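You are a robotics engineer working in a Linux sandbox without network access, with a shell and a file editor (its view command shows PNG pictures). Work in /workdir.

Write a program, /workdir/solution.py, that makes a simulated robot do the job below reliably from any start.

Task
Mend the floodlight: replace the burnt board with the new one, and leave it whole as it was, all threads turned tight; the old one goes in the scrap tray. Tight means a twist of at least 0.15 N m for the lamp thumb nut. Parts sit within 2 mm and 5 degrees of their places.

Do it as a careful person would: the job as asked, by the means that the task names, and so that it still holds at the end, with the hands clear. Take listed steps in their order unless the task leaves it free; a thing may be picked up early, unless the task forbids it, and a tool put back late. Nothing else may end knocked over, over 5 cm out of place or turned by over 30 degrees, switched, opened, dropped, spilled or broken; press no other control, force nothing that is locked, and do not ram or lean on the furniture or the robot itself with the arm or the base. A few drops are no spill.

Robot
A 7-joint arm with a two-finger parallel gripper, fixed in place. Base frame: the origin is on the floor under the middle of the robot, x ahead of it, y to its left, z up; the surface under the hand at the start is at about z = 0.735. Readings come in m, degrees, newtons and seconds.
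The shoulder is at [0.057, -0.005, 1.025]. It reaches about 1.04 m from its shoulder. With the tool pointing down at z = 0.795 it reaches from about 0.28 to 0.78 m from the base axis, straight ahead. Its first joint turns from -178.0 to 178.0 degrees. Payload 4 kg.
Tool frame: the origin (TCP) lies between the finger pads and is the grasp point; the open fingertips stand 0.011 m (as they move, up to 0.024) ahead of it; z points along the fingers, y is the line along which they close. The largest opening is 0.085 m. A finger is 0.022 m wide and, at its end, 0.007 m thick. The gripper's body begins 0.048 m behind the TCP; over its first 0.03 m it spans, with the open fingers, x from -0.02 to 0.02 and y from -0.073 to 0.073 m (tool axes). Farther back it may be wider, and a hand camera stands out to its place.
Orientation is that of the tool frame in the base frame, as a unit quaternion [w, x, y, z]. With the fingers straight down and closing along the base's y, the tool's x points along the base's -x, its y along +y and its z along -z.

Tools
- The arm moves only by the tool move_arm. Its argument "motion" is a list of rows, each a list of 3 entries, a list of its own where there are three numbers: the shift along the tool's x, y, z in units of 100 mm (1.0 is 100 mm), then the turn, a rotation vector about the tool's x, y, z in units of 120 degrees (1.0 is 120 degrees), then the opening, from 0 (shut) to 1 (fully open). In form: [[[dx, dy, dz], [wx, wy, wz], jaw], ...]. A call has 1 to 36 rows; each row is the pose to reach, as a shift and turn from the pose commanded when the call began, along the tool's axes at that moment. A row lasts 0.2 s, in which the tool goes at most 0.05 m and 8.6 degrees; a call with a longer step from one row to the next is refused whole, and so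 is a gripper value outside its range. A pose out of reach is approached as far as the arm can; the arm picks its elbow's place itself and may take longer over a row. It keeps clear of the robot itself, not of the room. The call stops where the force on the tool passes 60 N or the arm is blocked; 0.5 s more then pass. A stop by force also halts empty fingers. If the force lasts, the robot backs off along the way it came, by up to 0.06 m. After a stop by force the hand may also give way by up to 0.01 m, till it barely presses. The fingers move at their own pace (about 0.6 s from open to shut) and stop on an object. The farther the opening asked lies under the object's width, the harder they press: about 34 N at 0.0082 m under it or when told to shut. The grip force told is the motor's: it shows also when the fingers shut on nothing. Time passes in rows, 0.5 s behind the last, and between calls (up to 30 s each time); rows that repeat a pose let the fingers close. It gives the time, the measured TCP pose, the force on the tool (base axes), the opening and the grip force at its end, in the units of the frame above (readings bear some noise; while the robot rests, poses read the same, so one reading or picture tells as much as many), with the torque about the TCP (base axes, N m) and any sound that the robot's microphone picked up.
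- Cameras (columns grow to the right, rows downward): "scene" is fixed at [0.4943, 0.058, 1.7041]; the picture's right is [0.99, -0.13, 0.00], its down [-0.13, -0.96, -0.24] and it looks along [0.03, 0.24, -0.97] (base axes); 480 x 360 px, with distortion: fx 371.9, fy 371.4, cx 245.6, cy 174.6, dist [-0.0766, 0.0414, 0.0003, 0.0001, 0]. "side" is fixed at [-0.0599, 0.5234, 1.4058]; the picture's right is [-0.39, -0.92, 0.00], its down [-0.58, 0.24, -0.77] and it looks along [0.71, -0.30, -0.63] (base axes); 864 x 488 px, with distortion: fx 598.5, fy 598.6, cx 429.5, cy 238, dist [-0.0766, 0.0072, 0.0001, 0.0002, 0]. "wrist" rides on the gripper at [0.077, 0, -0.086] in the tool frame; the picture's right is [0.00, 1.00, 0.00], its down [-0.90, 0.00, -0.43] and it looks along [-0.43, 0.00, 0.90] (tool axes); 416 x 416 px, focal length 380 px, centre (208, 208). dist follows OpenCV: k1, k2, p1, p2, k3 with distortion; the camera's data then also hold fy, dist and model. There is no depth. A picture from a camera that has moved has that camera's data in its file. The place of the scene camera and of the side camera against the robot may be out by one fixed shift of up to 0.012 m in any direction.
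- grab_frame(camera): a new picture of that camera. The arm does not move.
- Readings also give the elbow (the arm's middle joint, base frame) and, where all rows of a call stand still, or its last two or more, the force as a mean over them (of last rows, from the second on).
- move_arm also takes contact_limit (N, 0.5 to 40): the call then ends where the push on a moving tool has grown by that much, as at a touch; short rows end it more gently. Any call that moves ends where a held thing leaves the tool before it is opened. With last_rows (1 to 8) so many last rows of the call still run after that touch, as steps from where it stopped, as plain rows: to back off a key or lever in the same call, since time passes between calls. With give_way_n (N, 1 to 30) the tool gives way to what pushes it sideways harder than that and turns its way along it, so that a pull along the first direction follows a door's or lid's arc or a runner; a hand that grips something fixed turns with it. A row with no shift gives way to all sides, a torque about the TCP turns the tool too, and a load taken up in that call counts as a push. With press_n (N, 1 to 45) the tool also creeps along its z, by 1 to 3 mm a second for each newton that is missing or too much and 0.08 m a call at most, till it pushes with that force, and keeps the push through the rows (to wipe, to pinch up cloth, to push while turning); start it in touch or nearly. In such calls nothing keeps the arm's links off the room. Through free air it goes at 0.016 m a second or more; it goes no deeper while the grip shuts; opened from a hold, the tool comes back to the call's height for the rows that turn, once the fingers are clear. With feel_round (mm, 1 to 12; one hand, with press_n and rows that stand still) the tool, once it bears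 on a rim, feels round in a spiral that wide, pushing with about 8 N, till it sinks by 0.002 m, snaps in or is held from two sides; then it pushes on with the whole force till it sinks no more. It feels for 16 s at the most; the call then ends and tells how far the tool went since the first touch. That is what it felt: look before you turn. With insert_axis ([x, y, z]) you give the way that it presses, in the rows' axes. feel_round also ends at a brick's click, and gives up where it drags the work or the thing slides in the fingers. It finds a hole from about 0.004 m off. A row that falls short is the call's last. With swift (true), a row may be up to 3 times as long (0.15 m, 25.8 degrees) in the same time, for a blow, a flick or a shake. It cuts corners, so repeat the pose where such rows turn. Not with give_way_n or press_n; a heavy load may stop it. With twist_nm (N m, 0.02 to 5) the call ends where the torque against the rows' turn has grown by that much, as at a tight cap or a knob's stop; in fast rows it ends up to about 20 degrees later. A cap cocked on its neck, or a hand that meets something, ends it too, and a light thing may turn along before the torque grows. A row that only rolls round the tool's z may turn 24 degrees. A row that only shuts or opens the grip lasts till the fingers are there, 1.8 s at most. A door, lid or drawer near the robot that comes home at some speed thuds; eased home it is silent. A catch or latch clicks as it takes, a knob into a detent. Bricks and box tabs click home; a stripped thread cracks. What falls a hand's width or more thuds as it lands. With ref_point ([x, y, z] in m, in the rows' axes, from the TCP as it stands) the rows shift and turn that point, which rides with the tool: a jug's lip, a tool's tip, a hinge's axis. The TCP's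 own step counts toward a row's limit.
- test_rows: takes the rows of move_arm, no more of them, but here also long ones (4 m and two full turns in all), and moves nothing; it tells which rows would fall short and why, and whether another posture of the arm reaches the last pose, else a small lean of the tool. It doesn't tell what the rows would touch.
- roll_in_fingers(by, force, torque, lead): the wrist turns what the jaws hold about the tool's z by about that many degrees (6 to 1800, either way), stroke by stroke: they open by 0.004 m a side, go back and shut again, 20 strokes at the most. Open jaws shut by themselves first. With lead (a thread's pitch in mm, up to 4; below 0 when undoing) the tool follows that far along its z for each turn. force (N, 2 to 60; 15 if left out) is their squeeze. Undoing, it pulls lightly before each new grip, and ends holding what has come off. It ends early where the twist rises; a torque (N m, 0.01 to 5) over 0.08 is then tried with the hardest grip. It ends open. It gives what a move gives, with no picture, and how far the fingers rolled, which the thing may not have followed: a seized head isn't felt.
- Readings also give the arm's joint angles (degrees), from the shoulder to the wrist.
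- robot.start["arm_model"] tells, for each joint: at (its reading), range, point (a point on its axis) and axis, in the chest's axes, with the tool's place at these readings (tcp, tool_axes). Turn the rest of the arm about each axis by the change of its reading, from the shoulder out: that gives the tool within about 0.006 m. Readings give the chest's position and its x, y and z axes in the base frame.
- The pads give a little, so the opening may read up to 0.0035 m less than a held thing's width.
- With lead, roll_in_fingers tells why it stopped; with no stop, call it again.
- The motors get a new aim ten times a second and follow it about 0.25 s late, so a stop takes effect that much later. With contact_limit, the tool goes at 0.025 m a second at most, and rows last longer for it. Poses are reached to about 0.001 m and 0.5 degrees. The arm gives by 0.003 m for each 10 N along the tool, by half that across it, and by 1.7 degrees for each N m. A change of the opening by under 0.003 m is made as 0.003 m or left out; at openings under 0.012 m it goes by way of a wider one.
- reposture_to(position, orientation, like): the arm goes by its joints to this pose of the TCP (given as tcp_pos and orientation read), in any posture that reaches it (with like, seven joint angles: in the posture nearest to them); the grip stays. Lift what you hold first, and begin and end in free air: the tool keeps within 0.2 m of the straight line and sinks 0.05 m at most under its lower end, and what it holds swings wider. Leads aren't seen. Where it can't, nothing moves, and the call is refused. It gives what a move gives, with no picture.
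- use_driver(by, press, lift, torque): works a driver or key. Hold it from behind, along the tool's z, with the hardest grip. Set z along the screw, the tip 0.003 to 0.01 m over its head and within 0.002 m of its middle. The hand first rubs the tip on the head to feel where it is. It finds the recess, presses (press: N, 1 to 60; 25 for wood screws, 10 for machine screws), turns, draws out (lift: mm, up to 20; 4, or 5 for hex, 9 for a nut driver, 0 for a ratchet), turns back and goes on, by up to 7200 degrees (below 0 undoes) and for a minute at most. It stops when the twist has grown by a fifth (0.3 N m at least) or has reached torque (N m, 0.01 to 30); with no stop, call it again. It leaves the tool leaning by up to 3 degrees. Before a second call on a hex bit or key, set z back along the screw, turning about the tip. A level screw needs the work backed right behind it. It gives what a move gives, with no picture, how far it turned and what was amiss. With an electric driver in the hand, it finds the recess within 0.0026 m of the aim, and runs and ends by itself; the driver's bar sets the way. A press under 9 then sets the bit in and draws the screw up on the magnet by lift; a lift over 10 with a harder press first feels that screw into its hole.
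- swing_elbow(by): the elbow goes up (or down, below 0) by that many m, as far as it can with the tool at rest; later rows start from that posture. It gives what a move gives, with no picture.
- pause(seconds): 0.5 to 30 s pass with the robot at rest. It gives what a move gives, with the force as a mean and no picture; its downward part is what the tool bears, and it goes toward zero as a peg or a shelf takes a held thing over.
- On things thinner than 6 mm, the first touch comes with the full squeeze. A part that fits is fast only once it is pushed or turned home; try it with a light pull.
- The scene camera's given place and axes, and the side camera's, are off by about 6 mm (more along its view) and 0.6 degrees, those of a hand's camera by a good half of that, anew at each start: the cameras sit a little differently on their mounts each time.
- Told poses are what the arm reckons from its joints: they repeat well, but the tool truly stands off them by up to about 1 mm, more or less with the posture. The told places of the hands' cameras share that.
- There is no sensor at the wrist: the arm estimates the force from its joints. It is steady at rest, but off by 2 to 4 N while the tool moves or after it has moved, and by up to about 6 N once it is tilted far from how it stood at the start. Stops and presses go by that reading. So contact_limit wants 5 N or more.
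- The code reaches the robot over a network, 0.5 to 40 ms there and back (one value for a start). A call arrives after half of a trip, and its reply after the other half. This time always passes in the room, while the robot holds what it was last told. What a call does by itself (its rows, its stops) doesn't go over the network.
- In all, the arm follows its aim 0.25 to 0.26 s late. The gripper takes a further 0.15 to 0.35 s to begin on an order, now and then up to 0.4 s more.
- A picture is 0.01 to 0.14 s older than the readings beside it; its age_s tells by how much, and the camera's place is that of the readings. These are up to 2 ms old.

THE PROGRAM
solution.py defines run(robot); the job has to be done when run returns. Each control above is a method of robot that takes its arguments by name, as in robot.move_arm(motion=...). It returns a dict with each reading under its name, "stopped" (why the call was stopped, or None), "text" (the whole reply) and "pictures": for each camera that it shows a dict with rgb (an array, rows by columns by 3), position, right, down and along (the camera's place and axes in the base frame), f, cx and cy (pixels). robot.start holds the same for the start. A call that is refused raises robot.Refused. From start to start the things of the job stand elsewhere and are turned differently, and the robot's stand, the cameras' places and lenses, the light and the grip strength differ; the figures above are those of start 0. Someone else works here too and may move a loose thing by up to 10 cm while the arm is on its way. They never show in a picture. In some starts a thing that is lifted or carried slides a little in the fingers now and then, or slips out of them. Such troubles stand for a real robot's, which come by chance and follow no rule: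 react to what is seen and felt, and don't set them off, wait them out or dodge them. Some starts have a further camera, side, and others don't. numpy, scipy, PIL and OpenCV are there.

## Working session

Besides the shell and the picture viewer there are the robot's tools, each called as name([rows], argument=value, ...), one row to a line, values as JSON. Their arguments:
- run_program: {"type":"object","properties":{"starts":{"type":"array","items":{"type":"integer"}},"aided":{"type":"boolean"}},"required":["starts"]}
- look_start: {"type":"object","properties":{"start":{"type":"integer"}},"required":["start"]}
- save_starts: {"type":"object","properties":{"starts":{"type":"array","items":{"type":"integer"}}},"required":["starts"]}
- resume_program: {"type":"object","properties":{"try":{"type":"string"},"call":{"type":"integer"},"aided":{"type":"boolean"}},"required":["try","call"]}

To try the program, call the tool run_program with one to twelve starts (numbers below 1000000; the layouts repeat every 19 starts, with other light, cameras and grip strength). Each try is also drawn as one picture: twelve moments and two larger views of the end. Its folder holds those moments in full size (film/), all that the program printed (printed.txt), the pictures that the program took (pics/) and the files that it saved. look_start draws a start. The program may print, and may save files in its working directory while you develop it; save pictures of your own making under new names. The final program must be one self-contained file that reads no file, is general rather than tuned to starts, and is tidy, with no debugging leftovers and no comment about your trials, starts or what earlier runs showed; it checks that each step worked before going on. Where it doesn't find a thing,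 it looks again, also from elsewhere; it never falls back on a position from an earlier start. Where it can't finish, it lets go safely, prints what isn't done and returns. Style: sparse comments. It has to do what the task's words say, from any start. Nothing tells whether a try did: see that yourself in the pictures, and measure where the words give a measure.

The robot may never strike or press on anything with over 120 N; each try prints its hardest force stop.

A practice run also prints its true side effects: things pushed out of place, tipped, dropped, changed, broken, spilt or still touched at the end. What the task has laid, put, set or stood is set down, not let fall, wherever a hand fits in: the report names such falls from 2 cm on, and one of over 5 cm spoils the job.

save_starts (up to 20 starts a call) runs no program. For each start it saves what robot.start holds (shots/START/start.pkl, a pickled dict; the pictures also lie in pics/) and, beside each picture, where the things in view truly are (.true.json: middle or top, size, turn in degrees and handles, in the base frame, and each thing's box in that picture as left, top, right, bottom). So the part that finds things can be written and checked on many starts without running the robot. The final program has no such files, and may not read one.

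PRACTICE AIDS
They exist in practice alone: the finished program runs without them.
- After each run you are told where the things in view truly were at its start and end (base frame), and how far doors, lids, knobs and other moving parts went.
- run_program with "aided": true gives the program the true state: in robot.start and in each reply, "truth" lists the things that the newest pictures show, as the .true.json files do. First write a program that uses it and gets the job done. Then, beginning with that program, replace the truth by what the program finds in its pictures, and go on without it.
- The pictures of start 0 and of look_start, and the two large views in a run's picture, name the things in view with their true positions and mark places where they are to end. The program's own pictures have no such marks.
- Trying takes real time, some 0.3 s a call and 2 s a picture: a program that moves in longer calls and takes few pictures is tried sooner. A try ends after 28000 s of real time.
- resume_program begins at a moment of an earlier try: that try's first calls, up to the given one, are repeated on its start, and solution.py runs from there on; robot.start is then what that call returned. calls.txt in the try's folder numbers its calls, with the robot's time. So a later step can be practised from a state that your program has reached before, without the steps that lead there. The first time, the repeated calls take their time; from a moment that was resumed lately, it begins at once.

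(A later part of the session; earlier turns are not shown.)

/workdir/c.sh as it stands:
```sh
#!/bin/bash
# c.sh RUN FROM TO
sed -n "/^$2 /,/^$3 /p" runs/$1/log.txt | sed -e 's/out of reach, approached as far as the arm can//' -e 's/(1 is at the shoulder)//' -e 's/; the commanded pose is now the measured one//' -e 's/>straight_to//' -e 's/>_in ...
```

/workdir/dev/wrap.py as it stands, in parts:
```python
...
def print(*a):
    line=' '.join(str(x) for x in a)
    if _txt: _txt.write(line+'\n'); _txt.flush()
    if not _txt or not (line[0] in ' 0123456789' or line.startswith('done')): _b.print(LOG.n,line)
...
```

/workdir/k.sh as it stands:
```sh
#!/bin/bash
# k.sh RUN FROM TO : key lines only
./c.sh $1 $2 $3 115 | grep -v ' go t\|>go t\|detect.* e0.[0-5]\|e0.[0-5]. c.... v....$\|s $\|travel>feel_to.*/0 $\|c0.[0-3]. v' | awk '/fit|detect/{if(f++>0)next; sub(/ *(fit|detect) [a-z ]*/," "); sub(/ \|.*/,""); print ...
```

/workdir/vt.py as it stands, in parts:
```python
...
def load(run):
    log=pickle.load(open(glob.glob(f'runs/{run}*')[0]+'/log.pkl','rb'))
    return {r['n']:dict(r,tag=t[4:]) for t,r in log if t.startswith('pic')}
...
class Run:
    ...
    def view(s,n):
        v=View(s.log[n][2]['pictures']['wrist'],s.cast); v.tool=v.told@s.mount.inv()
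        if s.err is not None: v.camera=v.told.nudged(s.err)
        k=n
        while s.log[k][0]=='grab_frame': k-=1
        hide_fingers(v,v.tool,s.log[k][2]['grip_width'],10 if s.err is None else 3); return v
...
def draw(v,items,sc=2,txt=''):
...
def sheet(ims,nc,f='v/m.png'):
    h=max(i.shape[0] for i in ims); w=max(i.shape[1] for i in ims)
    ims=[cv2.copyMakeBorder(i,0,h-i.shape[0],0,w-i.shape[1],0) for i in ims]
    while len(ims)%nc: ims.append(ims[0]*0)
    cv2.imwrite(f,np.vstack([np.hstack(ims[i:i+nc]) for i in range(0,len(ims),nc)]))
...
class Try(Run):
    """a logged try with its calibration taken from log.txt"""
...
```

run_program(starts=[53,56,57,58,59,61])

```text
start 53: the program ran to its end; ended at 966 s after 414 calls; force stops 0; side effects: none; picture: runs/021_start53/film.png
truly, at the start (base frame, m): new board middle [0.458, 0.596, 0.749], turned -41.0 degrees; spacer plate middle [0.506, 0.435, 0.78], turned -45.0 degrees; reflector block middle [0.506, 0.435, 0.792], turned -45.0 degrees; cover pane middle [0.506, 0.435, 0.804], turned -45.0 degrees; front frame middle [0.506, 0.435, 0.811], turned -45.0 degrees; lamp thumb nut middle [0.47, 0.47, 0.822], turned -45.0 degrees; lamp thumb nut middle [0.541, 0.4, 0.822], turned -45.0 degrees; burnt board middle [0.506, 0.435, 0.775], turned -45.0 degrees; scrap tray top [0.695, 0.304, 0.739], turned -46.0 degrees
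truly, at the end (base frame, m): new board middle [0.506, 0.436, 0.775], turned -45.0 degrees; spacer plate middle [0.506, 0.434, 0.78], turned -46.0 degrees; reflector block middle [0.506, 0.435, 0.792], turned -45.0 degrees; cover pane middle [0.506, 0.435, 0.804], turned -45.0 degrees; front frame middle [0.506, 0.435, 0.811], turned -45.0 degrees; lamp thumb nut middle [0.47, 0.47, 0.822], turned 44.0 degrees; lamp thumb nut middle [0.541, 0.4, 0.822], turned 49.0 degrees; burnt board middle [0.698, 0.307, 0.741], turned 44.0 degrees; scrap tray top [0.695, 0.304, 0.739], turned -46.0 degrees; scrap tray middle [0.695, 0.304, 0.747], turned -46.0 degrees; ribbed parts rest middle [0.389, 0.518, 0.741], turned -41.0 degrees; leaflet middle [0.768, 0.578, 0.868], turned -58.0 degrees
truly, parts that move: blue shipping box right side turns from 90 (shut) to 0 (open) degrees: 0 at the start, 0 to 0 on the way, 0 at the end; blue shipping box right back ear turns from 90 (shut) to 0 (open) degrees: 0 at the start, 0 to 0 on the way, 0 at the end; blue shipping box right lid wing turns from 90 (shut) to 0 (open) degrees: 0 at the start, 0 to 0 on the way, 0 at the end; blue shipping box right front ear turns from 90 (shut) to 0 (open) degrees: -0 at the start, -0 to -0 on the way, -0 at the end
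106 INJECT 4 ['far', 6]
108 Looking again: the cover pane slipped out of the fingers.
164 INJECT 6 ['far', 35]
166 Looking again: the spacer plate slipped out of the fingers.
195 INJECT 7 ['far', 40]
197 Looking again: the burnt board slipped out of the fingers.
365 INJECT 14 ['up', 30]
367 Looking again: the thumb nut slipped out of the fingers.
412 The floodlight is mended.

start 56: the program ran to its end; ended at 858 s after 389 calls; force stops 0; side effects: none; picture: runs/021_start56/film.png
truly, at the start (base frame, m): new board middle [0.39, 0.409, 0.749], turned -62.0 degrees; spacer plate middle [0.47, 0.258, 0.78], turned -45.0 degrees; reflector block middle [0.47, 0.258, 0.792], turned -45.0 degrees; cover pane middle [0.47, 0.258, 0.804], turned -45.0 degrees; front frame middle [0.47, 0.258, 0.811], turned -45.0 degrees; lamp thumb nut middle [0.435, 0.293, 0.822], turned -45.0 degrees; lamp thumb nut middle [0.506, 0.223, 0.822], turned -45.0 degrees; burnt board middle [0.47, 0.258, 0.775], turned -45.0 degrees; scrap tray top [0.607, 0.177, 0.739], turned -42.0 degrees; o-ring tin middle [0.202, 0.47, 0.744], turned -37.0 degrees; ribbed parts rest middle [0.297, 0.36, 0.741], turned -62.0 degrees; spare cell case middle [0.279, 0.548, 0.744], turned -49.0 degrees; blue shipping box right front ear middle [0.088, 0.483, 0.736], turned to -0.0 degrees (shut 90.0, open 0.0); blue shipping box right side middle [0.15, 0.545, 0.736], turned to 0.0 degrees (shut 90.0, open 0.0); blue shipping box right back ear middle [0.21, 0.605, 0.736], turned to 0.0 degrees (shut 90.0, open 0.0); blue shipping box right lid wing middle [0.262, 0.672, 0.736], turned to 0.0 degrees (shut 90.0, open 0.0)
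truly, at the end (base frame, m): new board middle [0.47, 0.259, 0.775], turned -45.0 degrees; spacer plate middle [0.47, 0.258, 0.78], turned -45.0 degrees; reflector block middle [0.47, 0.259, 0.792], turned -45.0 degrees; cover pane middle [0.47, 0.258, 0.804], turned -45.0 degrees; front frame middle [0.469, 0.258, 0.811], turned -45.0 degrees; lamp thumb nut middle [0.435, 0.293, 0.822], turned 56.0 degrees; lamp thumb nut middle [0.506, 0.223, 0.822], turned 52.0 degrees; burnt board middle [0.608, 0.177, 0.741], turned -132.0 degrees; scrap tray top [0.608, 0.177, 0.739], turned -42.0 degrees; scrap tray middle [0.608, 0.177, 0.747], turned -42.0 degrees; ribbed parts rest middle [0.298, 0.361, 0.741], turned -62.0 degrees; leaflet middle [0.686, 0.497, 0.868], turned -49.0 degrees
truly, parts that move: blue shipping box right front ear turns from 90 (shut) to 0 (open) degrees: -0 at the start, -0 to -0 on the way, -0 at the end; blue shipping box right side turns from 90 (shut) to 0 (open) degrees: 0 at the start, 0 to 0 on the way, 0 at the end; blue shipping box right back ear turns from 90 (shut) to 0 (open) degrees: 0 at the start, 0 to 0 on the way, 0 at the end; blue shipping box right lid wing turns from 90 (shut) to 0 (open) degrees: 0 at the start, 0 to 0 on the way, 0 at the end; blue shipping box inner wall turns from 90 (shut) to 0 (open) degrees: -0 at the start, -0 to -0 on the way, -0 at the end
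278 INJECT 13 ['up', 25]
280 Looking again: the thumb nut slipped out of the fingers.
339 INJECT 14 ['up', 35]
341 Looking again: the thumb nut slipped out of the fingers.
387 The floodlight is mended.

start 57: the program ran to its end; ended at 865 s after 366 calls; force stops 0; side effects: none; picture: runs/021_start57/film.png
truly, at the start (base frame, m): new board middle [0.463, 0.49, 0.749], turned -43.0 degrees; spacer plate middle [0.541, 0.258, 0.78], turned -45.0 degrees; reflector block middle [0.541, 0.258, 0.792], turned -45.0 degrees; cover pane middle [0.541, 0.258, 0.804], turned -45.0 degrees; front frame middle [0.541, 0.258, 0.811], turned -45.0 degrees; lamp thumb nut middle [0.506, 0.293, 0.822], turned -45.0 degrees; lamp thumb nut middle [0.576, 0.223, 0.822], turned -45.0 degrees; burnt board middle [0.541, 0.258, 0.775], turned -45.0 degrees; scrap tray top [0.722, 0.148, 0.739], turned -47.0 degrees
truly, at the end (base frame, m): new board middle [0.541, 0.258, 0.775], turned -45.0 degrees; spacer plate middle [0.541, 0.259, 0.78], turned -45.0 degrees; reflector block middle [0.541, 0.259, 0.792], turned -45.0 degrees; cover pane middle [0.542, 0.259, 0.804], turned -45.0 degrees; front frame middle [0.541, 0.258, 0.811], turned -45.0 degrees; lamp thumb nut middle [0.506, 0.293, 0.822], turned 60.0 degrees; lamp thumb nut middle [0.576, 0.223, 0.822], turned 1.0 degrees; burnt board middle [0.721, 0.148, 0.741], turned -137.0 degrees; scrap tray top [0.722, 0.148, 0.739], turned -47.0 degrees; scrap tray middle [0.722, 0.148, 0.747], turned -47.0 degrees; ribbed parts rest middle [0.392, 0.414, 0.741], turned -43.0 degrees; leaflet middle [0.713, 0.528, 0.868], turned -46.0 degrees
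truly, parts that move: blue shipping box right side turns from 90 (shut) to 0 (open) degrees: 0 at the start, 0 to 0 on the way, 0 at the end; blue shipping box right back ear turns from 90 (shut) to 0 (open) degrees: 0 at the start, 0 to 0 on the way, 0 at the end; blue shipping box right front ear turns from 90 (shut) to 0 (open) degrees: -0 at the start, -0 to -0 on the way, -0 at the end; blue shipping box right lid wing turns from 90 (shut) to 0 (open) degrees: 0 at the start, 0 to 0 on the way, 0 at the end; blue shipping box front wall turns from 90 (shut) to 0 (open) degrees: -0 at the start, -0 to -0 on the way, -0 at the end
74 INJECT 2 ['far', 120]
76 Looking again: the thumb nut slipped out of the fingers.
364 The floodlight is mended.

start 58: the program ran to its end; ended at 1542 s after 575 calls; force stops 0; side effects: none; picture: runs/021_start58/film.png
truly, at the start (base frame, m): new board middle [0.524, 0.519, 0.749], turned -33.0 degrees; spacer plate middle [0.576, 0.293, 0.78], turned -45.0 degrees; reflector block middle [0.576, 0.293, 0.792], turned -45.0 degrees; cover pane middle [0.576, 0.293, 0.804], turned -45.0 degrees; front frame middle [0.576, 0.293, 0.811], turned -45.0 degrees; lamp thumb nut middle [0.541, 0.329, 0.822], turned -45.0 degrees; lamp thumb nut middle [0.612, 0.258, 0.822], turned -45.0 degrees; burnt board middle [0.576, 0.293, 0.775], turned -45.0 degrees; scrap tray top [0.643, 0.116, 0.739], turned -62.0 degrees; ribbed parts rest middle [0.467, 0.431, 0.741], turned -33.0 degrees
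truly, at the end (base frame, m): new board middle [0.576, 0.294, 0.775], turned -45.0 degrees; spacer plate middle [0.576, 0.293, 0.78], turned -45.0 degrees; reflector block middle [0.576, 0.293, 0.792], turned -45.0 degrees; cover pane middle [0.576, 0.294, 0.804], turned -45.0 degrees; front frame middle [0.576, 0.294, 0.811], turned -45.0 degrees; lamp thumb nut middle [0.541, 0.329, 0.824], turned 169.0 degrees; lamp thumb nut middle [0.499, 0.114, 0.742], turned 63.0 degrees; burnt board middle [0.642, 0.116, 0.741], turned -152.0 degrees; scrap tray top [0.643, 0.116, 0.739], turned -62.0 degrees; ribbed parts rest middle [0.468, 0.431, 0.741], turned -33.0 degrees; scrap tray middle [0.643, 0.116, 0.747], turned -62.0 degrees; leaflet middle [0.837, 0.48, 0.868], turned -53.0 degrees; o-ring tin middle [0.308, 0.506, 0.744], turned -37.0 degrees; spare cell case middle [0.385, 0.583, 0.744], turned -49.0 degrees
truly, parts that move: blue shipping box right back ear turns from 90 (shut) to 0 (open) degrees: 0 at the start, 0 to 0 on the way, 0 at the end; blue shipping box right lid wing turns from 90 (shut) to 0 (open) degrees: 0 at the start, 0 to 0 on the way, 0 at the end; blue shipping box back wall turns from 90 (shut) to 0 (open) degrees: -0 at the start, -0 to -0 on the way, -0 at the end; blue shipping box lid turns from 90 (shut) to 0 (open) degrees: -0 at the start, -0 to -0 on the way, -0 at the end
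269 INJECT 13 ['up', 60]
271 Looking again: the thumb nut slipped out of the fingers.
330 Looking again: the thumb nut had fallen over.
358 Looking again: the thumb nut isn't on its stud.
393 Looking again: the thumb nut wasn't turned.
438 Looking again: the thumb nut isn't on its stud.
475 Looking again: the thumb nut wasn't turned.
516 Looking again: the thumb nut isn't on its stud.
567 Looking again: the thumb nut isn't on its stud.
573 Not done, from this step on: screw the thumb nut tight (the thumb nut doesn't get to its place).

start 59: the program ran to its end; ended at 973 s after 489 calls; force stops 0; side effects: pressed on wallx- with the arm or base; picture: runs/021_start59/film.png
truly, at the start (base frame, m): new board middle [0.396, 0.522, 0.749], turned -55.0 degrees; spacer plate middle [0.4, 0.329, 0.78], turned -45.0 degrees; reflector block middle [0.4, 0.329, 0.792], turned -45.0 degrees; cover pane middle [0.4, 0.329, 0.804], turned -45.0 degrees; front frame middle [0.4, 0.329, 0.811], turned -45.0 degrees; lamp thumb nut middle [0.364, 0.364, 0.822], turned -45.0 degrees; lamp thumb nut middle [0.435, 0.293, 0.822], turned -45.0 degrees; burnt board middle [0.4, 0.329, 0.775], turned -45.0 degrees; scrap tray top [0.585, 0.237, 0.739], turned -25.0 degrees; scrap tray middle [0.585, 0.237, 0.747], turned -25.0 degrees
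truly, at the end (base frame, m): new board middle [0.399, 0.33, 0.775], turned -45.0 degrees; spacer plate middle [0.399, 0.33, 0.78], turned -45.0 degrees; reflector block middle [0.399, 0.33, 0.792], turned -45.0 degrees; cover pane middle [0.399, 0.33, 0.804], turned -45.0 degrees; front frame middle [0.4, 0.329, 0.811], turned -44.0 degrees; lamp thumb nut middle [0.171, 0.105, 0.053], turned 108.0 degrees; lamp thumb nut middle [0.408, 0.136, 0.742], turned 54.0 degrees; burnt board middle [0.585, 0.237, 0.741], turned -115.0 degrees; scrap tray top [0.585, 0.237, 0.739], turned -25.0 degrees; scrap tray middle [0.585, 0.237, 0.747], turned -25.0 degrees; ribbed parts rest middle [0.31, 0.462, 0.741], turned -55.0 degrees; leaflet middle [0.676, 0.526, 0.868], turned -45.0 degrees
truly, parts that move: blue shipping box right side turns from 90 (shut) to 0 (open) degrees: 0 at the start, 0 to 0 on the way, 0 at the end; blue shipping box right back ear turns from 90 (shut) to 0 (open) degrees: 0 at the start, 0 to 0 on the way, 0 at the end; blue shipping box right front ear turns from 90 (shut) to 0 (open) degrees: -0 at the start, -0 to -0 on the way, -0 at the end; blue shipping box right lid wing turns from 90 (shut) to 0 (open) degrees: 0 at the start, 0 to 0 on the way, 0 at the end
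271 INJECT 13 ['left', 60]
273 Looking again: the thumb nut slipped out of the fingers.
487 Not done, from this step on: screw the thumb nut tight (the thumb nut can't be gripped).

start 61: the program ran to its end; ended at 1625 s after 602 calls; force stops 0; side effects: none; picture: runs/021_start61/film.png
truly, at the start (base frame, m): new board middle [0.47, 0.595, 0.749], turned -55.0 degrees; spacer plate middle [0.47, 0.4, 0.78], turned -45.0 degrees; reflector block middle [0.47, 0.4, 0.792], turned -45.0 degrees; cover pane middle [0.47, 0.4, 0.804], turned -45.0 degrees; front frame middle [0.47, 0.4, 0.811], turned -45.0 degrees; lamp thumb nut middle [0.435, 0.435, 0.822], turned -45.0 degrees; lamp thumb nut middle [0.506, 0.364, 0.822], turned -45.0 degrees; burnt board middle [0.47, 0.4, 0.775], turned -45.0 degrees; scrap tray top [0.667, 0.364, 0.739], turned -61.0 degrees; blue shipping box right front ear middle [0.088, 0.625, 0.736], turned to -0.0 degrees (shut 90.0, open 0.0); o-ring tin middle [0.202, 0.612, 0.744], turned -37.0 degrees; blue shipping box right side middle [0.15, 0.686, 0.736], turned to 0.0 degrees (shut 90.0, open 0.0); blue shipping box inner wall middle [-0.031, 0.669, 0.736], turned to -0.0 degrees (shut 90.0, open 0.0); blue shipping box wall top middle [-0.012, 0.688, 0.736], turned to -0.0 degrees (shut 90.0, open 0.0); blue shipping box front wall middle [0.007, 0.707, 0.736], turned to -0.0 degrees (shut 90.0, open 0.0); spare cell case middle [0.279, 0.689, 0.744], turned -49.0 degrees
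truly, at the end (base frame, m): new board middle [0.47, 0.4, 0.775], turned -45.0 degrees; spacer plate middle [0.47, 0.4, 0.78], turned -45.0 degrees; reflector block middle [0.47, 0.4, 0.792], turned -45.0 degrees; cover pane middle [0.471, 0.4, 0.804], turned -45.0 degrees; front frame middle [0.471, 0.399, 0.811], turned -45.0 degrees; lamp thumb nut middle [0.435, 0.435, 0.824], turned 65.0 degrees; lamp thumb nut middle [0.478, 0.209, 0.742], turned 56.0 degrees; burnt board middle [0.669, 0.362, 0.741], turned -152.0 degrees; scrap tray top [0.667, 0.364, 0.739], turned -61.0 degrees; ribbed parts rest middle [0.385, 0.534, 0.741], turned -55.0 degrees; scrap tray middle [0.667, 0.364, 0.747], turned -61.0 degrees; leaflet middle [0.746, 0.605, 0.868], turned -44.0 degrees; o-ring tin middle [0.202, 0.612, 0.744], turned -37.0 degrees; spare cell case middle [0.279, 0.689, 0.744], turned -49.0 degrees
truly, parts that move: blue shipping box right front ear turns from 90 (shut) to 0 (open) degrees: -0 at the start, -0 to -0 on the way, -0 at the end; blue shipping box right side turns from 90 (shut) to 0 (open) degrees: 0 at the start, 0 to 0 on the way, 0 at the end; blue shipping box inner wall turns from 90 (shut) to 0 (open) degrees: -0 at the start, -0 to -0 on the way, -0 at the end; blue shipping box wall top turns from 90 (shut) to 0 (open) degrees: -0 at the start, -0 to -0 on the way, -0 at the end; blue shipping box front wall turns from 90 (shut) to 0 (open) degrees: -0 at the start, -0 to -0 on the way, -0 at the end; blue shipping box right back ear turns from 90 (shut) to 0 (open) degrees: 0 at the start, 0 to 0 on the way, 0 at the end; blue shipping box right lid wing turns from 90 (shut) to 0 (open) degrees: 0 at the start, 0 to 0 on the way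, 0 at the end
50 INJECT 1 ['far', 100]
52 Looking again: the thumb nut slipped out of the fingers.
294 INJECT 13 ['up', 35]
296 Looking again: the thumb nut slipped out of the fingers.
331 Looking again: the thumb nut had fallen over.
373 Looking again: the thumb nut wasn't turned.
419 Looking again: the thumb nut wasn't turned.
447 Looking again: the thumb nut isn't on its stud.
492 Looking again: the thumb nut isn't on its stud.
544 Looking again: the thumb nut wasn't turned.
594 Looking again: the thumb nut wasn't turned.
600 Not done, from this step on: screw the thumb nut tight (the thumb nut doesn't get to its place).
```

```bash
cd /workdir; grep -h "tighten" runs/021_start5[367]/log.txt | sed -e 's/ j [-0-9 ]*/ /' | cut -c1-230; ./k.sh 021_start58 271 362 | cut -c1-130
```

```text
352 screw_on>tighten t793.9 [470.3 470.  842.1] F [2.0, 0.4, 0.0] w36.4/0 {'fingers rolled': 400.0, 'strokes': 4}
353 screw_on>tighten t810.4 [470.5 470.1 841.4] F [0.7, 1.2, -1.7] w36.7/0 | the twist at the wrist rose to the torque asked for {'fingers rolled': 96.0, 'strokes': 3}
409 screw_on>tighten t958.2 [540.5 399.1 842.1] F [1.9, 0.7, -1.5] w36.4/0 | the twist at the wrist rose to the torque asked for {'fingers rolled': 150.0, 'strokes': 3}
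328 screw_on>tighten t711.3 [435.3 293.5 840.1] F [-1.3, 0.3, -0.2] w36.3/0 | the twist at the wrist rose to the torque asked for {'fingers rolled': 22.0, 'strokes': 2}
384 screw_on>tighten t850.0 [505.8 222.5 841.5] F [-0.3, -0.6, -1.3] w36.0/0 | the twist at the wrist rose to the torque asked for {'fingers rolled': 160.0, 'strokes': 3}
318 screw_on>tighten t731.5 [505.3 293.7 840.3] F [1.3, -2.7, 0.9] w36.7/0 | the twist at the wrist rose to the torque asked for {'fingers rolled': 2.0, 'strokes': 2}
361 screw_on>tighten t861.4 [576.2 223.2 840.4] F [1.8, -2.4, 1.2] w36.7/0 | the twist at the wrist rose to the torque asked for {'fingers rolled': 27.0, 'strokes': 2}
Looking again: the thumb nut slipped out of the fingers.
272 grip [532.5 152.3 821.6] F [-0.8, 0.9, -0.4] w32.8/0 
274 PIC 0.3s [498.7 113.5 750.3] y-0.0 t1.7 e1.00 c1.00 v1.00
276 PIC [521.7 70.1 751.4] y0.3 t0.8 e0.85 c1.00 v1.00
279 PIC 0.1s [498.5 113. 751.8] y0.0 t1.7 e1.00 c1.00 v1.00
283 PIC [538.6 44.4 748.9] y0.5 t0.5 e0.91 c1.00 v1.00
285 pick_up>feel_to [539. 44.4 761.4] F [-0.2, 0.4, -1.9] w33.6/0 
286 PIC [538.5 44.7 749.3] y4.3 t0.2 e0.94 c1.00 v1.00
287 pick_up>grip [539. 44.4 761.4] F [-0.3, 0.5, -1.9] w23.9/43 
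291 PIC [535. 150.3 857.2] y134.7 t0.8 e0.82 c1.00 v0.79
 HOLD [ 0.57 -0.18 12.14] [-0. 0.4 0. ] was [ 0.55 0. 12.07] [-0. 0.4 0. ]
293 set_down>travel>feel_to [534.8 151.5 796.7] F [-1.8, 1.8, -1.3] w23.9/43 
294 park>set_down>feel_to [534.7 150.8 761.6] F [-2.4, 0.9, 0.5] w23.9/43 | 13: CONTACT 
295 park>set_down>feel_to [534.7 150.8 761.6] F [-2.4, 1.0, 0.4] w23.9/43 | 5: CONTACT 
296 set_down>release>grip [534.6 150.8 761.6] F [-2.3, 1.0, 0.1] w32.8/0 
299 PIC [534.1 151.4 751.1] y134.8 t0.5 e0.99 c1.00 v1.00
302 turn_up>quarter_turn>feel_to [538.6 147.1 762. ] F [-0.9, 1.1, -0.2] w34.4/0 
303 turn_up>quarter_turn>grip [538.6 147.1 761.9] F [-0.9, 1.1, -0.2] w23.9/44 
306 turn_up>quarter_turn>feel_to [519.9 166.2 757.8] F [0.0, 1.7, 1.2] w23.9/43 | 10: CONTACT 
307 turn_up>quarter_turn>feel_to [519.8 166.2 757.8] F [-0.6, 1.7, 1.3] w23.9/43 | 4: CONTACT 
308 turn_up>quarter_turn>grip [520.8 165.5 757.9] F [-0.3, 1.7, 0.3] w34.0/0 
311 PIC 0.2s [499. 114.3 750.8] y0.0 t1.7 e1.00 c1.00 v1.00
318 travel>go>untwist [539.9 139.7 985.1] F [-2.4, 0.3, -0.9] w34.4/0 
321 turn_up>quarter_turn>feel_to [539.7 139.5 762.8] F [-0.8, -1.6, 1.2] w34.4/0 
322 turn_up>quarter_turn>grip [539.7 139.5 762.8] F [-0.7, -1.5, 1.1] w24.4/43 
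325 turn_up>quarter_turn>feel_to [519.9 160.3 758.6] F [-0.3, 2.9, 0.1] w24.4/42 | 10: CONTACT 
326 turn_up>quarter_turn>feel_to [519.9 160.2 758.5] F [-0.7, 2.8, 4.2] w24.4/43 
327 turn_up>quarter_turn>grip [519.8 160.2 758.6] F [-0.6, 2.8, -0.7] w34.0/0 
330 PIC [529.5 150.1 752.8] y133.9 t0.2 e1.00 c1.00 v1.00
Looking again: the thumb nut had fallen over.
331 grip [531.4 147.9 870.7] F [-1.3, 1.0, 0.2] w32.8/0 
332 PIC [529.6 150. 752.5] y133.9 t0.8 e1.00 c1.00 v1.00
334 PIC [529.6 150. 752.4] y133.8 t0.8 e1.00 c1.00 v1.00
337 PIC [530.1 149.3 750.3] y133.8 t1.3 e0.97 c1.00 v1.00
339 pick_up>feel_to [530. 148.9 761.3] F [-1.5, 1.1, 1.7] w33.2/0 
340 PIC [530.4 148.9 749.3] y133.8 t0.2 e0.95 c1.00 v0.99
341 pick_up>grip [530. 148.9 761.3] F [-1.4, 1.1, 1.7] w24.4/43 
345 start_thread>over_stud>raise_elbow [541.7 328.4 870.2] F [0.2, 1.9, -1.3] w24.4/43 {'': 'row 1'}
346 screw_on>start_thread>over_stud [542.1 328.5 870.6] F [-1.5, -0.1, -0.3] w24.4/42 
347 PIC [542.7 328.3 857.8] y178.2 t1.0 e1.00 c1.00 v0.69
 HOLD [-0.58 -0.04 11.99] [0.3 0.2 0. ] was [-0.24 0. 11.95] [0.3 0.2 0. ]
349 screw_on>start_thread>feel_to [541.6 328.7 847. ] F [1.7, 0.0, 4.5] w24.4/43 
350 screw_on>start_thread>stroke [541.1 328.7 846.3] F [-1.9, -1.7, 8.3] w24.4/43 {'': 'row 11 (row 11: join
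351 screw_on>swing_back [540.6 329.8 838.8] F [-1.8, 1.9, 3.1] w34.0/1 
352 PIC [541.5 328.3 835.3] y134.8 t0.0 e0.90 c1.00 v0.99
353 screw_on>stroke [540.3 328.8 839.6] F [-2.4, -2.7, 4.1] w23.5/12 
354 screw_on>swing_back [541.3 329.2 838.7] F [-1.5, 1.5, 3.1] w34.0/0 
355 PIC [541.4 328.3 834.1] y134.6 t0.0 e0.92 c1.00 v1.00
356 screw_on>stroke [540.8 328.6 839.5] F [-0.1, 1.8, 4.1] w24.4/14 
357 screw_on>swing_back [541.2 330. 839.4] F [-4.3, -0.1, 6.8] w36.7/2 
358 PIC
Looking again: the thumb nut isn't on its stud.
359 grip [541.2 330. 839.4] F [-4.2, -0.1, 6.7] w36.7/2 
362 PIC
```

```bash
cd /workdir; ./c.sh 021_start58 346 400 170 | grep -v "^   "; python3 - <<'E'
from vt import *
r=Try('021_start58')
ims=[draw(r.view(n),[],1,str(n)) for n in (340,347,352,355,358,362)]
sheet(ims,3)
E
```

```text
346 screw_on>start_thread>over_stud t732.8 [542.1 328.5 870.6] F [-1.5, -0.1, -0.3] w24.4/42 
347 PIC screw_on>start_thread>check_hold
348 screw_on>start_thread>go t733.8 [540.5 328.7 854.6] F [-0.2, 0.0, -0.5] w24.4/43 
349 screw_on>start_thread>feel_to t736.5 [541.6 328.7 847. ] F [1.7, 0.0, 4.5] w24.4/43 
350 screw_on>start_thread>stroke t741.1 [541.1 328.7 846.3] F [-1.9, -1.7, 8.3] w24.4/43 {'': 'row 11 (row 11: joint 7 at its end ; short by 0.0 m and 17.0 degrees)'}
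351 screw_on>swing_back t747.5 [540.6 329.8 838.8] F [-1.8, 1.9, 3.1] w34.0/1 
352 PIC screw_on>nut_rise
353 screw_on>stroke t754.1 [540.3 328.8 839.6] F [-2.4, -2.7, 4.1] w23.5/12 
354 screw_on>swing_back t764.8 [541.3 329.2 838.7] F [-1.5, 1.5, 3.1] w34.0/0 
355 PIC screw_on>nut_rise
356 screw_on>stroke t771.0 [540.8 328.6 839.5] F [-0.1, 1.8, 4.1] w24.4/14 
357 screw_on>swing_back t778.2 [541.2 330.  839.4] F [-4.3, -0.1, 6.8] w36.7/2 
358 PIC screw_on>nut_rise
Looking again: the thumb nut isn't on its stud.
359 grip t783.8 [541.2 330.  839.4] F [-4.2, -0.1, 6.7] w36.7/2 
360 rise>go t784.7 [540.7 328.9 861.6] F [-2.2, 1.3, -1.4] w34.0/0 
361 rise>go t788.2 [541.6 329.  869.7] F [0.3, 0.5, -1.6] w33.6/0 
362 PIC 
363 look_at>travel>go t790.1 [564.  306.  869.5] F [-2.4, 1.3, -0.3] w84.8/0 
364 PIC locate>look_at
365 over_stud>travel>go t793.5 [540.8 328.7 870.2] F [-0.8, 0.8, 0.9] w34.0/0 
366 unscrew>over_stud>raise_elbow t796.5 [541.5 328.8 870.4] F [-0.7, 0.0, 0.6] w34.0/0 {'': 'row 1'}
367 unscrew>over_stud t799.2 [541.1 328.8 869.7] F [-0.9, -1.1, 1.2] w34.0/0 {'': 'row 2 (row 2: joint 7 at its end ; short by 0.0 m and 3.0 degrees)'}
368 PIC unscrew>nut_rise
369 unscrew>feel_to t801.7 [540.9 329.3 844.5] F [-1.3, 0.6, 0.8] w34.0/0 
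370 unscrew>stroke t808.6 [541.3 329.1 845.3] F [0.2, 2.7, -8.5] w24.4/43 
371 unscrew>swing_back t815.1 [541.3 329.2 845.3] F [-1.7, 0.0, 0.2] w34.0/0 
372 unscrew>stroke t821.6 [541.4 328.7 846.4] F [-1.5, 1.9, -10.4] w23.9/43 
373 unscrew>swing_back t828.0 [540.9 329.1 846.1] F [-0.7, 1.4, 0.5] w33.6/0 
374 unscrew>stroke t834.5 [541.6 329.  851.8] F [-2.2, 1.9, -0.6] w24.4/43 
375 unscrew>rise>go t835.4 [540.7 328.5 870.5] F [-1.4, 0.9, -0.6] w24.4/43 
376 unscrew>rise>go t838.9 [542.3 328.4 870.3] F [-2.0, 0.7, 1.0] w24.4/43 
377 over_stud>travel>go t843.4 [542.2 328.4 869.8] F [-1.5, 0.9, -1.4] w24.4/44 
378 start_thread>over_stud>raise_elbow t846.6 [542.6 328.4 870.2] F [-2.2, 0.9, -0.7] w24.4/42 {'': 'row 1'}
379 screw_on>start_thread>over_stud t849.6 [542.3 328.9 870.2] F [-1.0, 1.8, -0.3] w24.4/43 
380 PIC screw_on>start_thread>check_hold
381 screw_on>start_thread>go t850.6 [542.3 328.9 853.2] F [-0.9, 1.4, -0.8] w24.4/42 
382 screw_on>start_thread>feel_to t853.1 [542.2 328.8 846.6] F [1.8, -0.4, 1.9] w24.4/43 |  10: CONTACT 
383 screw_on>start_thread>feel_to t854.6 [542.2 328.8 846.6] F [0.0, -0.7, 6.3] w24.4/43 
384 screw_on>start_thread>stroke t859.6 [540.7 328.5 845.9] F [-5.3, -1.4, 9.2] w24.4/43 {'': 'row 11 (row 11: joint 7 at its end ; short by 0.001 m and 17.0 degrees)'}
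385 screw_on>swing_back t866.2 [542.3 329.3 838.7] F [-3.1, -0.5, 3.3] w34.4/0 
386 PIC screw_on>nut_rise
387 screw_on>stroke t872.4 [541.1 328.8 839.5] F [-4.3, -1.3, 5.1] w24.4/13 
388 screw_on>swing_back t878.8 [541.9 328.9 838.9] F [0.2, 0.7, 4.0] w34.0/1 
389 PIC screw_on>nut_rise
390 screw_on>stroke t885.1 [540.6 328.7 839.6] F [-3.0, -2.6, 6.2] w23.5/8 
391 screw_on>swing_back t896.0 [538.1 318.4 834.5] F [-10.3, -13.2, 0.1] w42.4/32 
392 PIC screw_on>nut_rise
393 screw_on>stroke t900.3 [546.5 315.3 839.9] F [-2.6, -0.2, -0.5] w22.9/8 |  10: the held thing left the tool 
Looking again: the thumb nut wasn't turned.
394 grip t901.4 [547.2 316.1 840. ] F [-2.5, 0.9, -0.2] w31.9/0 
395 rise>go t902.3 [546.9 315.7 870.6] F [0.4, 1.4, -0.2] w31.9/0 
396 PIC 
397 look_at>travel>go t903.7 [563.7 304.6 870.4] F [0.7, 1.0, 1.3] w85.3/0 
398 PIC locate>look_at
399 over_stud>travel>go t907.0 [541.3 328.9 870.4] F [-0.2, -0.6, -0.6] w34.0/0 
400 unscrew>over_stud>raise_elbow t909.8 [541.7 328.8 870.2] F [-1.0, 1.7, 0.4] w34.0/0 {'': 'row 1'}
```

View /workdir/v/m.png

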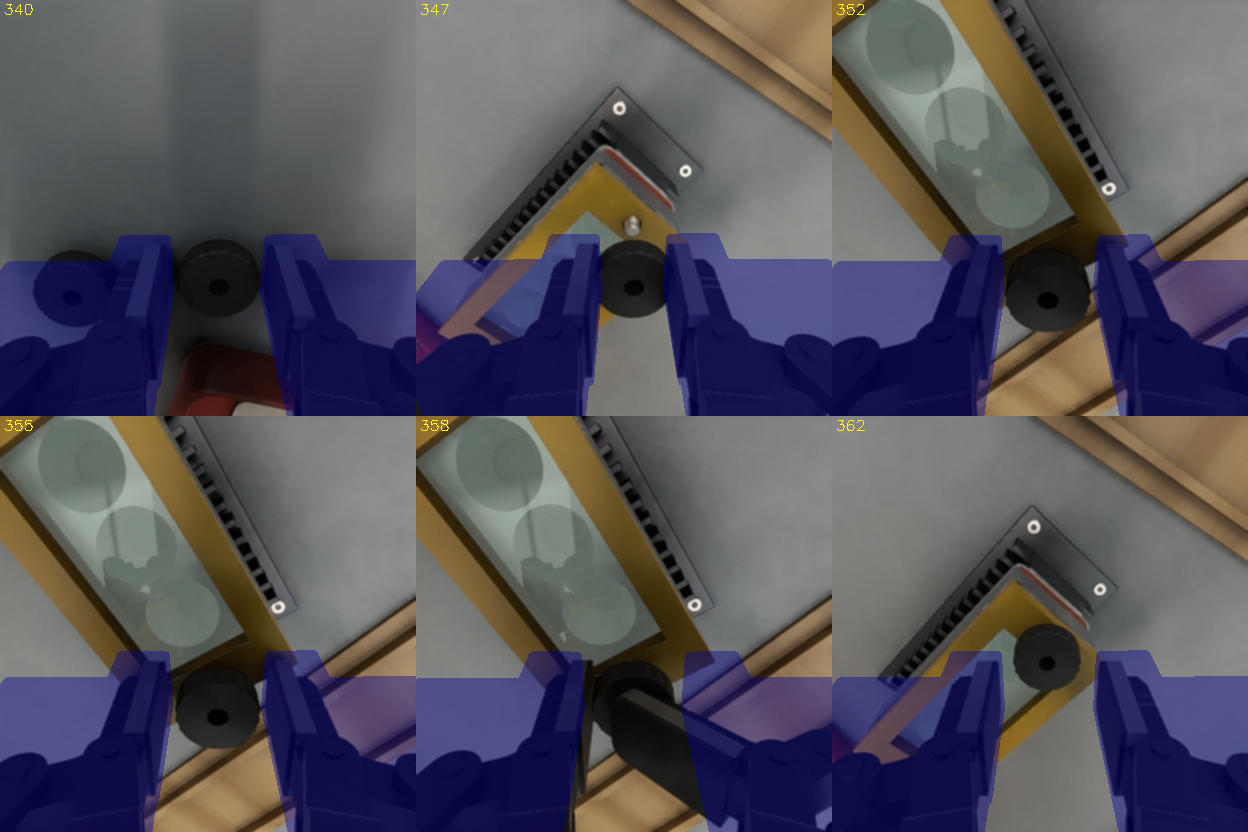

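```bash
cd /workdir; grep -E "^(29[89]|30[0-9]|31[0-9]|32[0-9]|33[3-9]|34[0-9]|35[01]) [^P]" runs/021_start58/log.txt | sed -e 's/ F \[[^]]*\]//' -e 's/turn_up>//' | cut -c1-130 | awk 'NR%2==0'; python3 - <<'E'
import pickle
L=pickle.load(open('/workdir/runs/021_start58/log.pkl','rb'))
print(L[350][2]['text']); print(list(L[350][2].keys())); print(L[345][2]['text'][-300:])
E
grep -c "short by" runs/01[0-7]*/log.txt | grep -v ":0"; grep -h -E "over_stud" runs/017_start103/log.txt | cut -c1-150 | tail -3
```

```text
300 quarter_turn>travel>go t634.4 [539.4 147.2 870.3] w34.4/0 j 1 44 -11 77 -9 69 -51  
302 quarter_turn>feel_to t640.8 [538.6 147.1 762. ] w34.4/0 j 1 54 -10 81 -9 57 -48  
304 quarter_turn>go t642.8 [539.  146.7 787.4] w23.9/43 j 1 51 -10 81 -9 59 -48  
306 quarter_turn>feel_to t648.5 [519.9 166.2 757.8] w23.9/43 j 85 75 50 104 17 28 -121 | stopped in row 10: CONTACT 
308 quarter_turn>grip t651.2 [520.8 165.5 757.9] w34.0/0 j 84 75 50 104 17 28 -121  
310 look_at>travel>go t659.2 [538.8 146.3 870.4] w85.3/0 j 51 48 61 91 135 -68 -25  
313 quarter_turn>travel>go t666.1 [537.9 137.7 869.5] w34.4/0 j 36 72 83 68 110 -117 -175  {'out of reach, approached as far as th
315 quarter_turn>travel>go t667.5 [536.2 136.4 879.7] w34.4/0 j 36 70 83 69 111 -117 -175  {'out of reach, approached as far as th
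317 quarter_turn>travel>go t668.9 [533.8 134.4 900.6] w34.4/0 j 36 67 82 68 113 -117 -175  {'out of reach, approached as far as th
319 quarter_turn>travel>go t683.1 [540.1 139.1 870.2] w34.4/0 j 1 49 -2 71 -21 80 -41  
321 quarter_turn>feel_to t689.5 [539.7 139.5 762.8] w34.4/0 j 1 58 -2 74 -21 68 -37  
323 quarter_turn>go t691.9 [540.4 139.4 788. ] w24.4/43 j 1 56 -2 74 -21 71 -38  
325 quarter_turn>feel_to t698.0 [519.9 160.3 758.6] w24.4/42 j 87 79 57 105 0 27 -106 | stopped in row 10: CONTACT 
327 quarter_turn>grip t700.6 [519.8 160.2 758.6] w34.0/0 j 87 79 57 105 0 27 -106  
329 look_at>travel>go t708.9 [531.4 147.8 870.6] w85.3/0 j 45 41 46 93 146 -60 -34  
335 pick_up>travel>go t713.6 [530.1 149.5 870.3] w33.2/0 j 45 41 46 93 146 -60 -35  
338 pick_up>go t718.2 [530.4 149.1 796.7] w33.2/0 j 43 47 42 96 140 -51 -30  
341 pick_up>grip t721.9 [530.  148.9 761.3] w24.4/43 j 41 50 39 97 137 -47 -28  
343 lift>rise>go t724.3 [530.5 148.9 870.5] w24.4/43 j 45 41 47 93 146 -60 -34  
345 start_thread>over_stud>raise_elbow t729.8 [541.7 328.4 870.2] w24.4/43 j 45 46 22 71 162 -65 -167  {'out of reach, approached 
348 screw_on>start_thread>go t733.8 [540.5 328.7 854.6] w24.4/43 j 39 46 9 72 172 -61 -31  
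350 screw_on>start_thread>stroke t741.1 [541.1 328.7 846.3] w24.4/43 j 66 79 99 74 97 -102 -175  {'out of reach, approached as far
time: 741.1
tcp_pos: [0.5411, 0.3287, 0.8463]
orientation: [0.0, 0.999, -0.039, 0.002]
contact_force: [-1.9, -1.7, 8.3]
wrist_torque: [0.14, 0.0, 0.19]
grip_width: 0.0244
finger_force: 42.9
joint angles: [66.8, 79.4, 99.7, 74.0, 97.6, -102.0, -175.6]
elbow: [0.2349, 0.3762, 1.0958]
out of reach, approached as far as the arm can: row 11 (row 11: joint 7 at its end (1 is at the shoulder); short by 0.0 m and 17.0 degrees)
joints allow a turn about the tool's z of: [0.0, -360.0]
chest position: [-0.0003, -0.0002, 1.0249]
chest axes: [[1.0, 0.0, 0.0002], [0.0, 1.0, 0.0001], [-0.0002, -0.0001, 1.0]]
['stopped', 'text', 'time', 'tcp_pos', 'orientation', 'contact_force', 'wrist_torque', 'grip_width', 'finger_force', 'joint angles', 'elbow', 'out of reach, approached as far as the arm can', "joints allow a turn about the tool's z of", 'chest position', 'chest axes', 'pictures']
12, 0.0]
grip_width: 0.0244
finger_force: 42.6
joint angles: [45.5, 46.6, 22.4, 71.2, 162.2, -65.5, -167.6]
elbow: [0.2801, 0.2151, 1.3122]
out of reach, approached as far as the arm can: row 1
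chest position: [-0.0001, -0.0001, 1.0249]
chest axes: [[1.0, 0.0, 0.0], [0.0, 1.0, 0.0], [0.0, 0.0, 1.0]]
runs/010_start11/log.txt:4
runs/010_start14/log.txt:3
runs/011_start27/log.txt:9
runs/011_start28/log.txt:9
316 over_stud>travel>go t702.7 [577.1 222.4 869.6] F [-2.5, -0.6, -4.0] w23.8/37 j 3 49 -39 74 32 66 -22  
317 start_thread>over_stud>raise_elbow t704.3 [577.2 222.  869.7] F [-2.8, 0.2, -2.1] w23.8/36 j 14 44 -17 75 14 61 -9  {'out of reach, approached as 
318 screw_on>start_thread>over_stud t707.1 [576.7 222.1 869.9] F [-2.8, -0.5, -2.9] w23.8/37 j -6 64 -74 74 61 83 105  
```

```bash
cd /workdir; sed -n '/^273 /,$p' runs/021_start59/log.txt | grep -E "^[0-9]+ (pick_up>travel>go|pick_up>grip|.*untwist|.*heard)" | sed -e 's/ F \[[^]]*\]//' | cut -c1-140 | head -40; sed -n '/^273 /,$p' runs/021_start59/log.txt | grep -E "^[0-9]+ .*\| " | cut -c1-200 | sed -e 's/ F \[[^]]*\]//' | head -20
```

```text
273 over_stud>travel>go t566.5 [367.5 306.4 870.3] w29.9/0 j 19 34 -37 103 26 51 4  {'heard': 'thud, thud, thud'}
286 pick_up>travel>go t591.6 [400.6 148.2 870.2] w33.6/0 j -18 37 -61 114 41 53 69  
300 pick_up>travel>go t620.1 [394.8 146.6 870.5] w33.1/0 j -10 30 -47 115 29 47 -6  
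320 pick_up>travel>go t654.5 [461.8 311.9 870.7] w33.1/0 j 9 47 -51 87 39 64 -21  
335 pick_up>travel>go t684.0 [397.4 151.8 870.4] w33.1/0 j -23 50 -79 114 55 67 40  
344 travel>go>untwist t702.7 [404.4 151.3 985.3] w85.3/0 j 5 14 -23 102 6 63 149  {'hardest press of base, trunk or arm so far': '102 N', 's
355 pick_up>travel>go t725.3 [400.4 147.4 870.7] w33.6/0 j 8 24 -18 115 10 42 100  {'hardest press of base, trunk or arm so far': '102 N', '
371 pick_up>travel>go t757.4 [424.3 269.7 870.6] w33.1/0 j 29 31 -9 99 6 49 10  {'hardest press of base, trunk or arm so far': '102 N', 'sto
386 pick_up>travel>go t785.0 [404.1 150.6 869.9] w32.8/0 j -9 30 -45 113 29 47 132  {'hardest press of base, trunk or arm so far': '102 N', 
398 pick_up>travel>go t814.4 [343.6 342.4 870. ] w33.6/0 j 21 38 -45 100 32 55 111  {'hardest press of base, trunk or arm so far': '102 N', 
409 pick_up>travel>go t831.3 [397.6 370.8 869.4] w32.8/0 j 39 36 -12 89 9 54 -9  {'hardest press of base, trunk or arm so far': '102 N', 'st
424 pick_up>travel>go t860.6 [400.  147.  870.7] w33.1/0 j -3 27 -35 114 21 45 89  {'hardest press of base, trunk or arm so far': '102 N', '
438 pick_up>travel>go t889.5 [401.  147.  870.5] w33.1/0 j -11 31 -49 114 32 48 79  {'hardest press of base, trunk or arm so far': '102 N', 
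450 pick_up>travel>go t913.6 [356.2 281.  870.3] w33.6/0 j 7 38 -54 107 38 54 54  {'hardest press of base, trunk or arm so far': '102 N', 's
462 pick_up>travel>go t934.4 [384.7 304.7 870.3] w29.6/0 j 20 35 -34 100 24 51 -30  {'hardest press of base, trunk or arm so far': '102 N', 
475 pick_up>travel>go t954.7 [383.8 303.6 870.4] w33.1/0 j 17 36 -38 100 27 52 -23  {'hardest press of base, trunk or arm so far': '102 N', 
321 pick_up>travel>feel_to t656.7 [461.2 312.  838.6] w33.1/0 j 9 50 -49 89 41 60 -23 | stopped in row 5: CONTACT 
322 pick_up>travel>feel_to t657.7 [461.1 311.8 838.7] w33.1/0 j 10 50 -49 89 41 60 -23 | stopped in row 2: CONTACT 
339 look_at>travel>go t692.6 [405.1 152.3 877.6] w85.3/0 j -23 58 -89 113 62 78 90 | stopped in row 9: the arm was blocked (upper arm on something outside); the commanded pose is no
341 look_at>travel>go t696.4 [405.9 152.4 875.3] w85.3/0 j -23 58 -89 113 62 77 94 | stopped in row 2: the arm was blocked (upper arm on something outside); the commanded pose is n
372 pick_up>travel>feel_to t759.7 [423.6 269.6 838.6] w33.1/0 j 30 34 -8 101 7 44 9 | stopped in row 5: CONTACT {'hardest press of base, trunk or arm so far': '102 N', 'stops so fa
373 pick_up>travel>feel_to t760.7 [423.7 269.7 838.6] w33.1/0 j 30 34 -8 101 7 44 9 | stopped in row 2: CONTACT {'hardest press of base, trunk or arm so far': '102 N', 'stops so fa
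399 pick_up>travel>feel_to t816.6 [344.1 343.1 838.5] w33.6/0 j 22 41 -43 102 35 50 108 | stopped in row 5: CONTACT {'hardest press of base, trunk or arm so far': '102 N', 'stops s
400 pick_up>travel>feel_to t817.7 [344.3 343.9 838.3] w33.6/0 j 22 41 -42 102 35 50 108 | stopped in row 2: CONTACT {'hardest press of base, trunk or arm so far': '102 N', 'stops so
410 pick_up>travel>feel_to t833.5 [398.  370.8 838.5] w33.1/0 j 40 39 -11 91 9 49 -10 | stopped in row 5: CONTACT {'hardest press of base, trunk or arm so far': '102 N', 'stops so 
411 pick_up>travel>feel_to t834.6 [398.  371.  838.6] w33.1/0 j 40 39 -11 91 9 49 -10 | stopped in row 2: CONTACT {'hardest press of base, trunk or arm so far': '102 N', 'stops so 
463 pick_up>travel>feel_to t936.6 [384.3 304.1 839.1] w29.6/0 j 21 37 -32 103 26 47 -32 | stopped in row 5: CONTACT {'hardest press of base, trunk or arm so far': '102 N', 'stops s
464 pick_up>travel>feel_to t937.6 [384.2 304.3 839.1] w29.6/0 j 21 37 -32 103 26 47 -32 | stopped in row 2: CONTACT {'hardest press of base, trunk or arm so far': '102 N', 'stops s
476 pick_up>travel>feel_to t956.9 [383.8 304.6 838.7] w33.6/0 j 18 39 -37 102 30 48 -25 | stopped in row 5: CONTACT {'hardest press of base, trunk or arm so far': '102 N', 'stops s
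477 pick_up>travel>feel_to t957.9 [384.2 304.6 838.7] w33.6/0 j 18 39 -37 102 30 48 -25 | stopped in row 2: CONTACT {'hardest press of base, trunk or arm so far': '102 N', 'stops s
```

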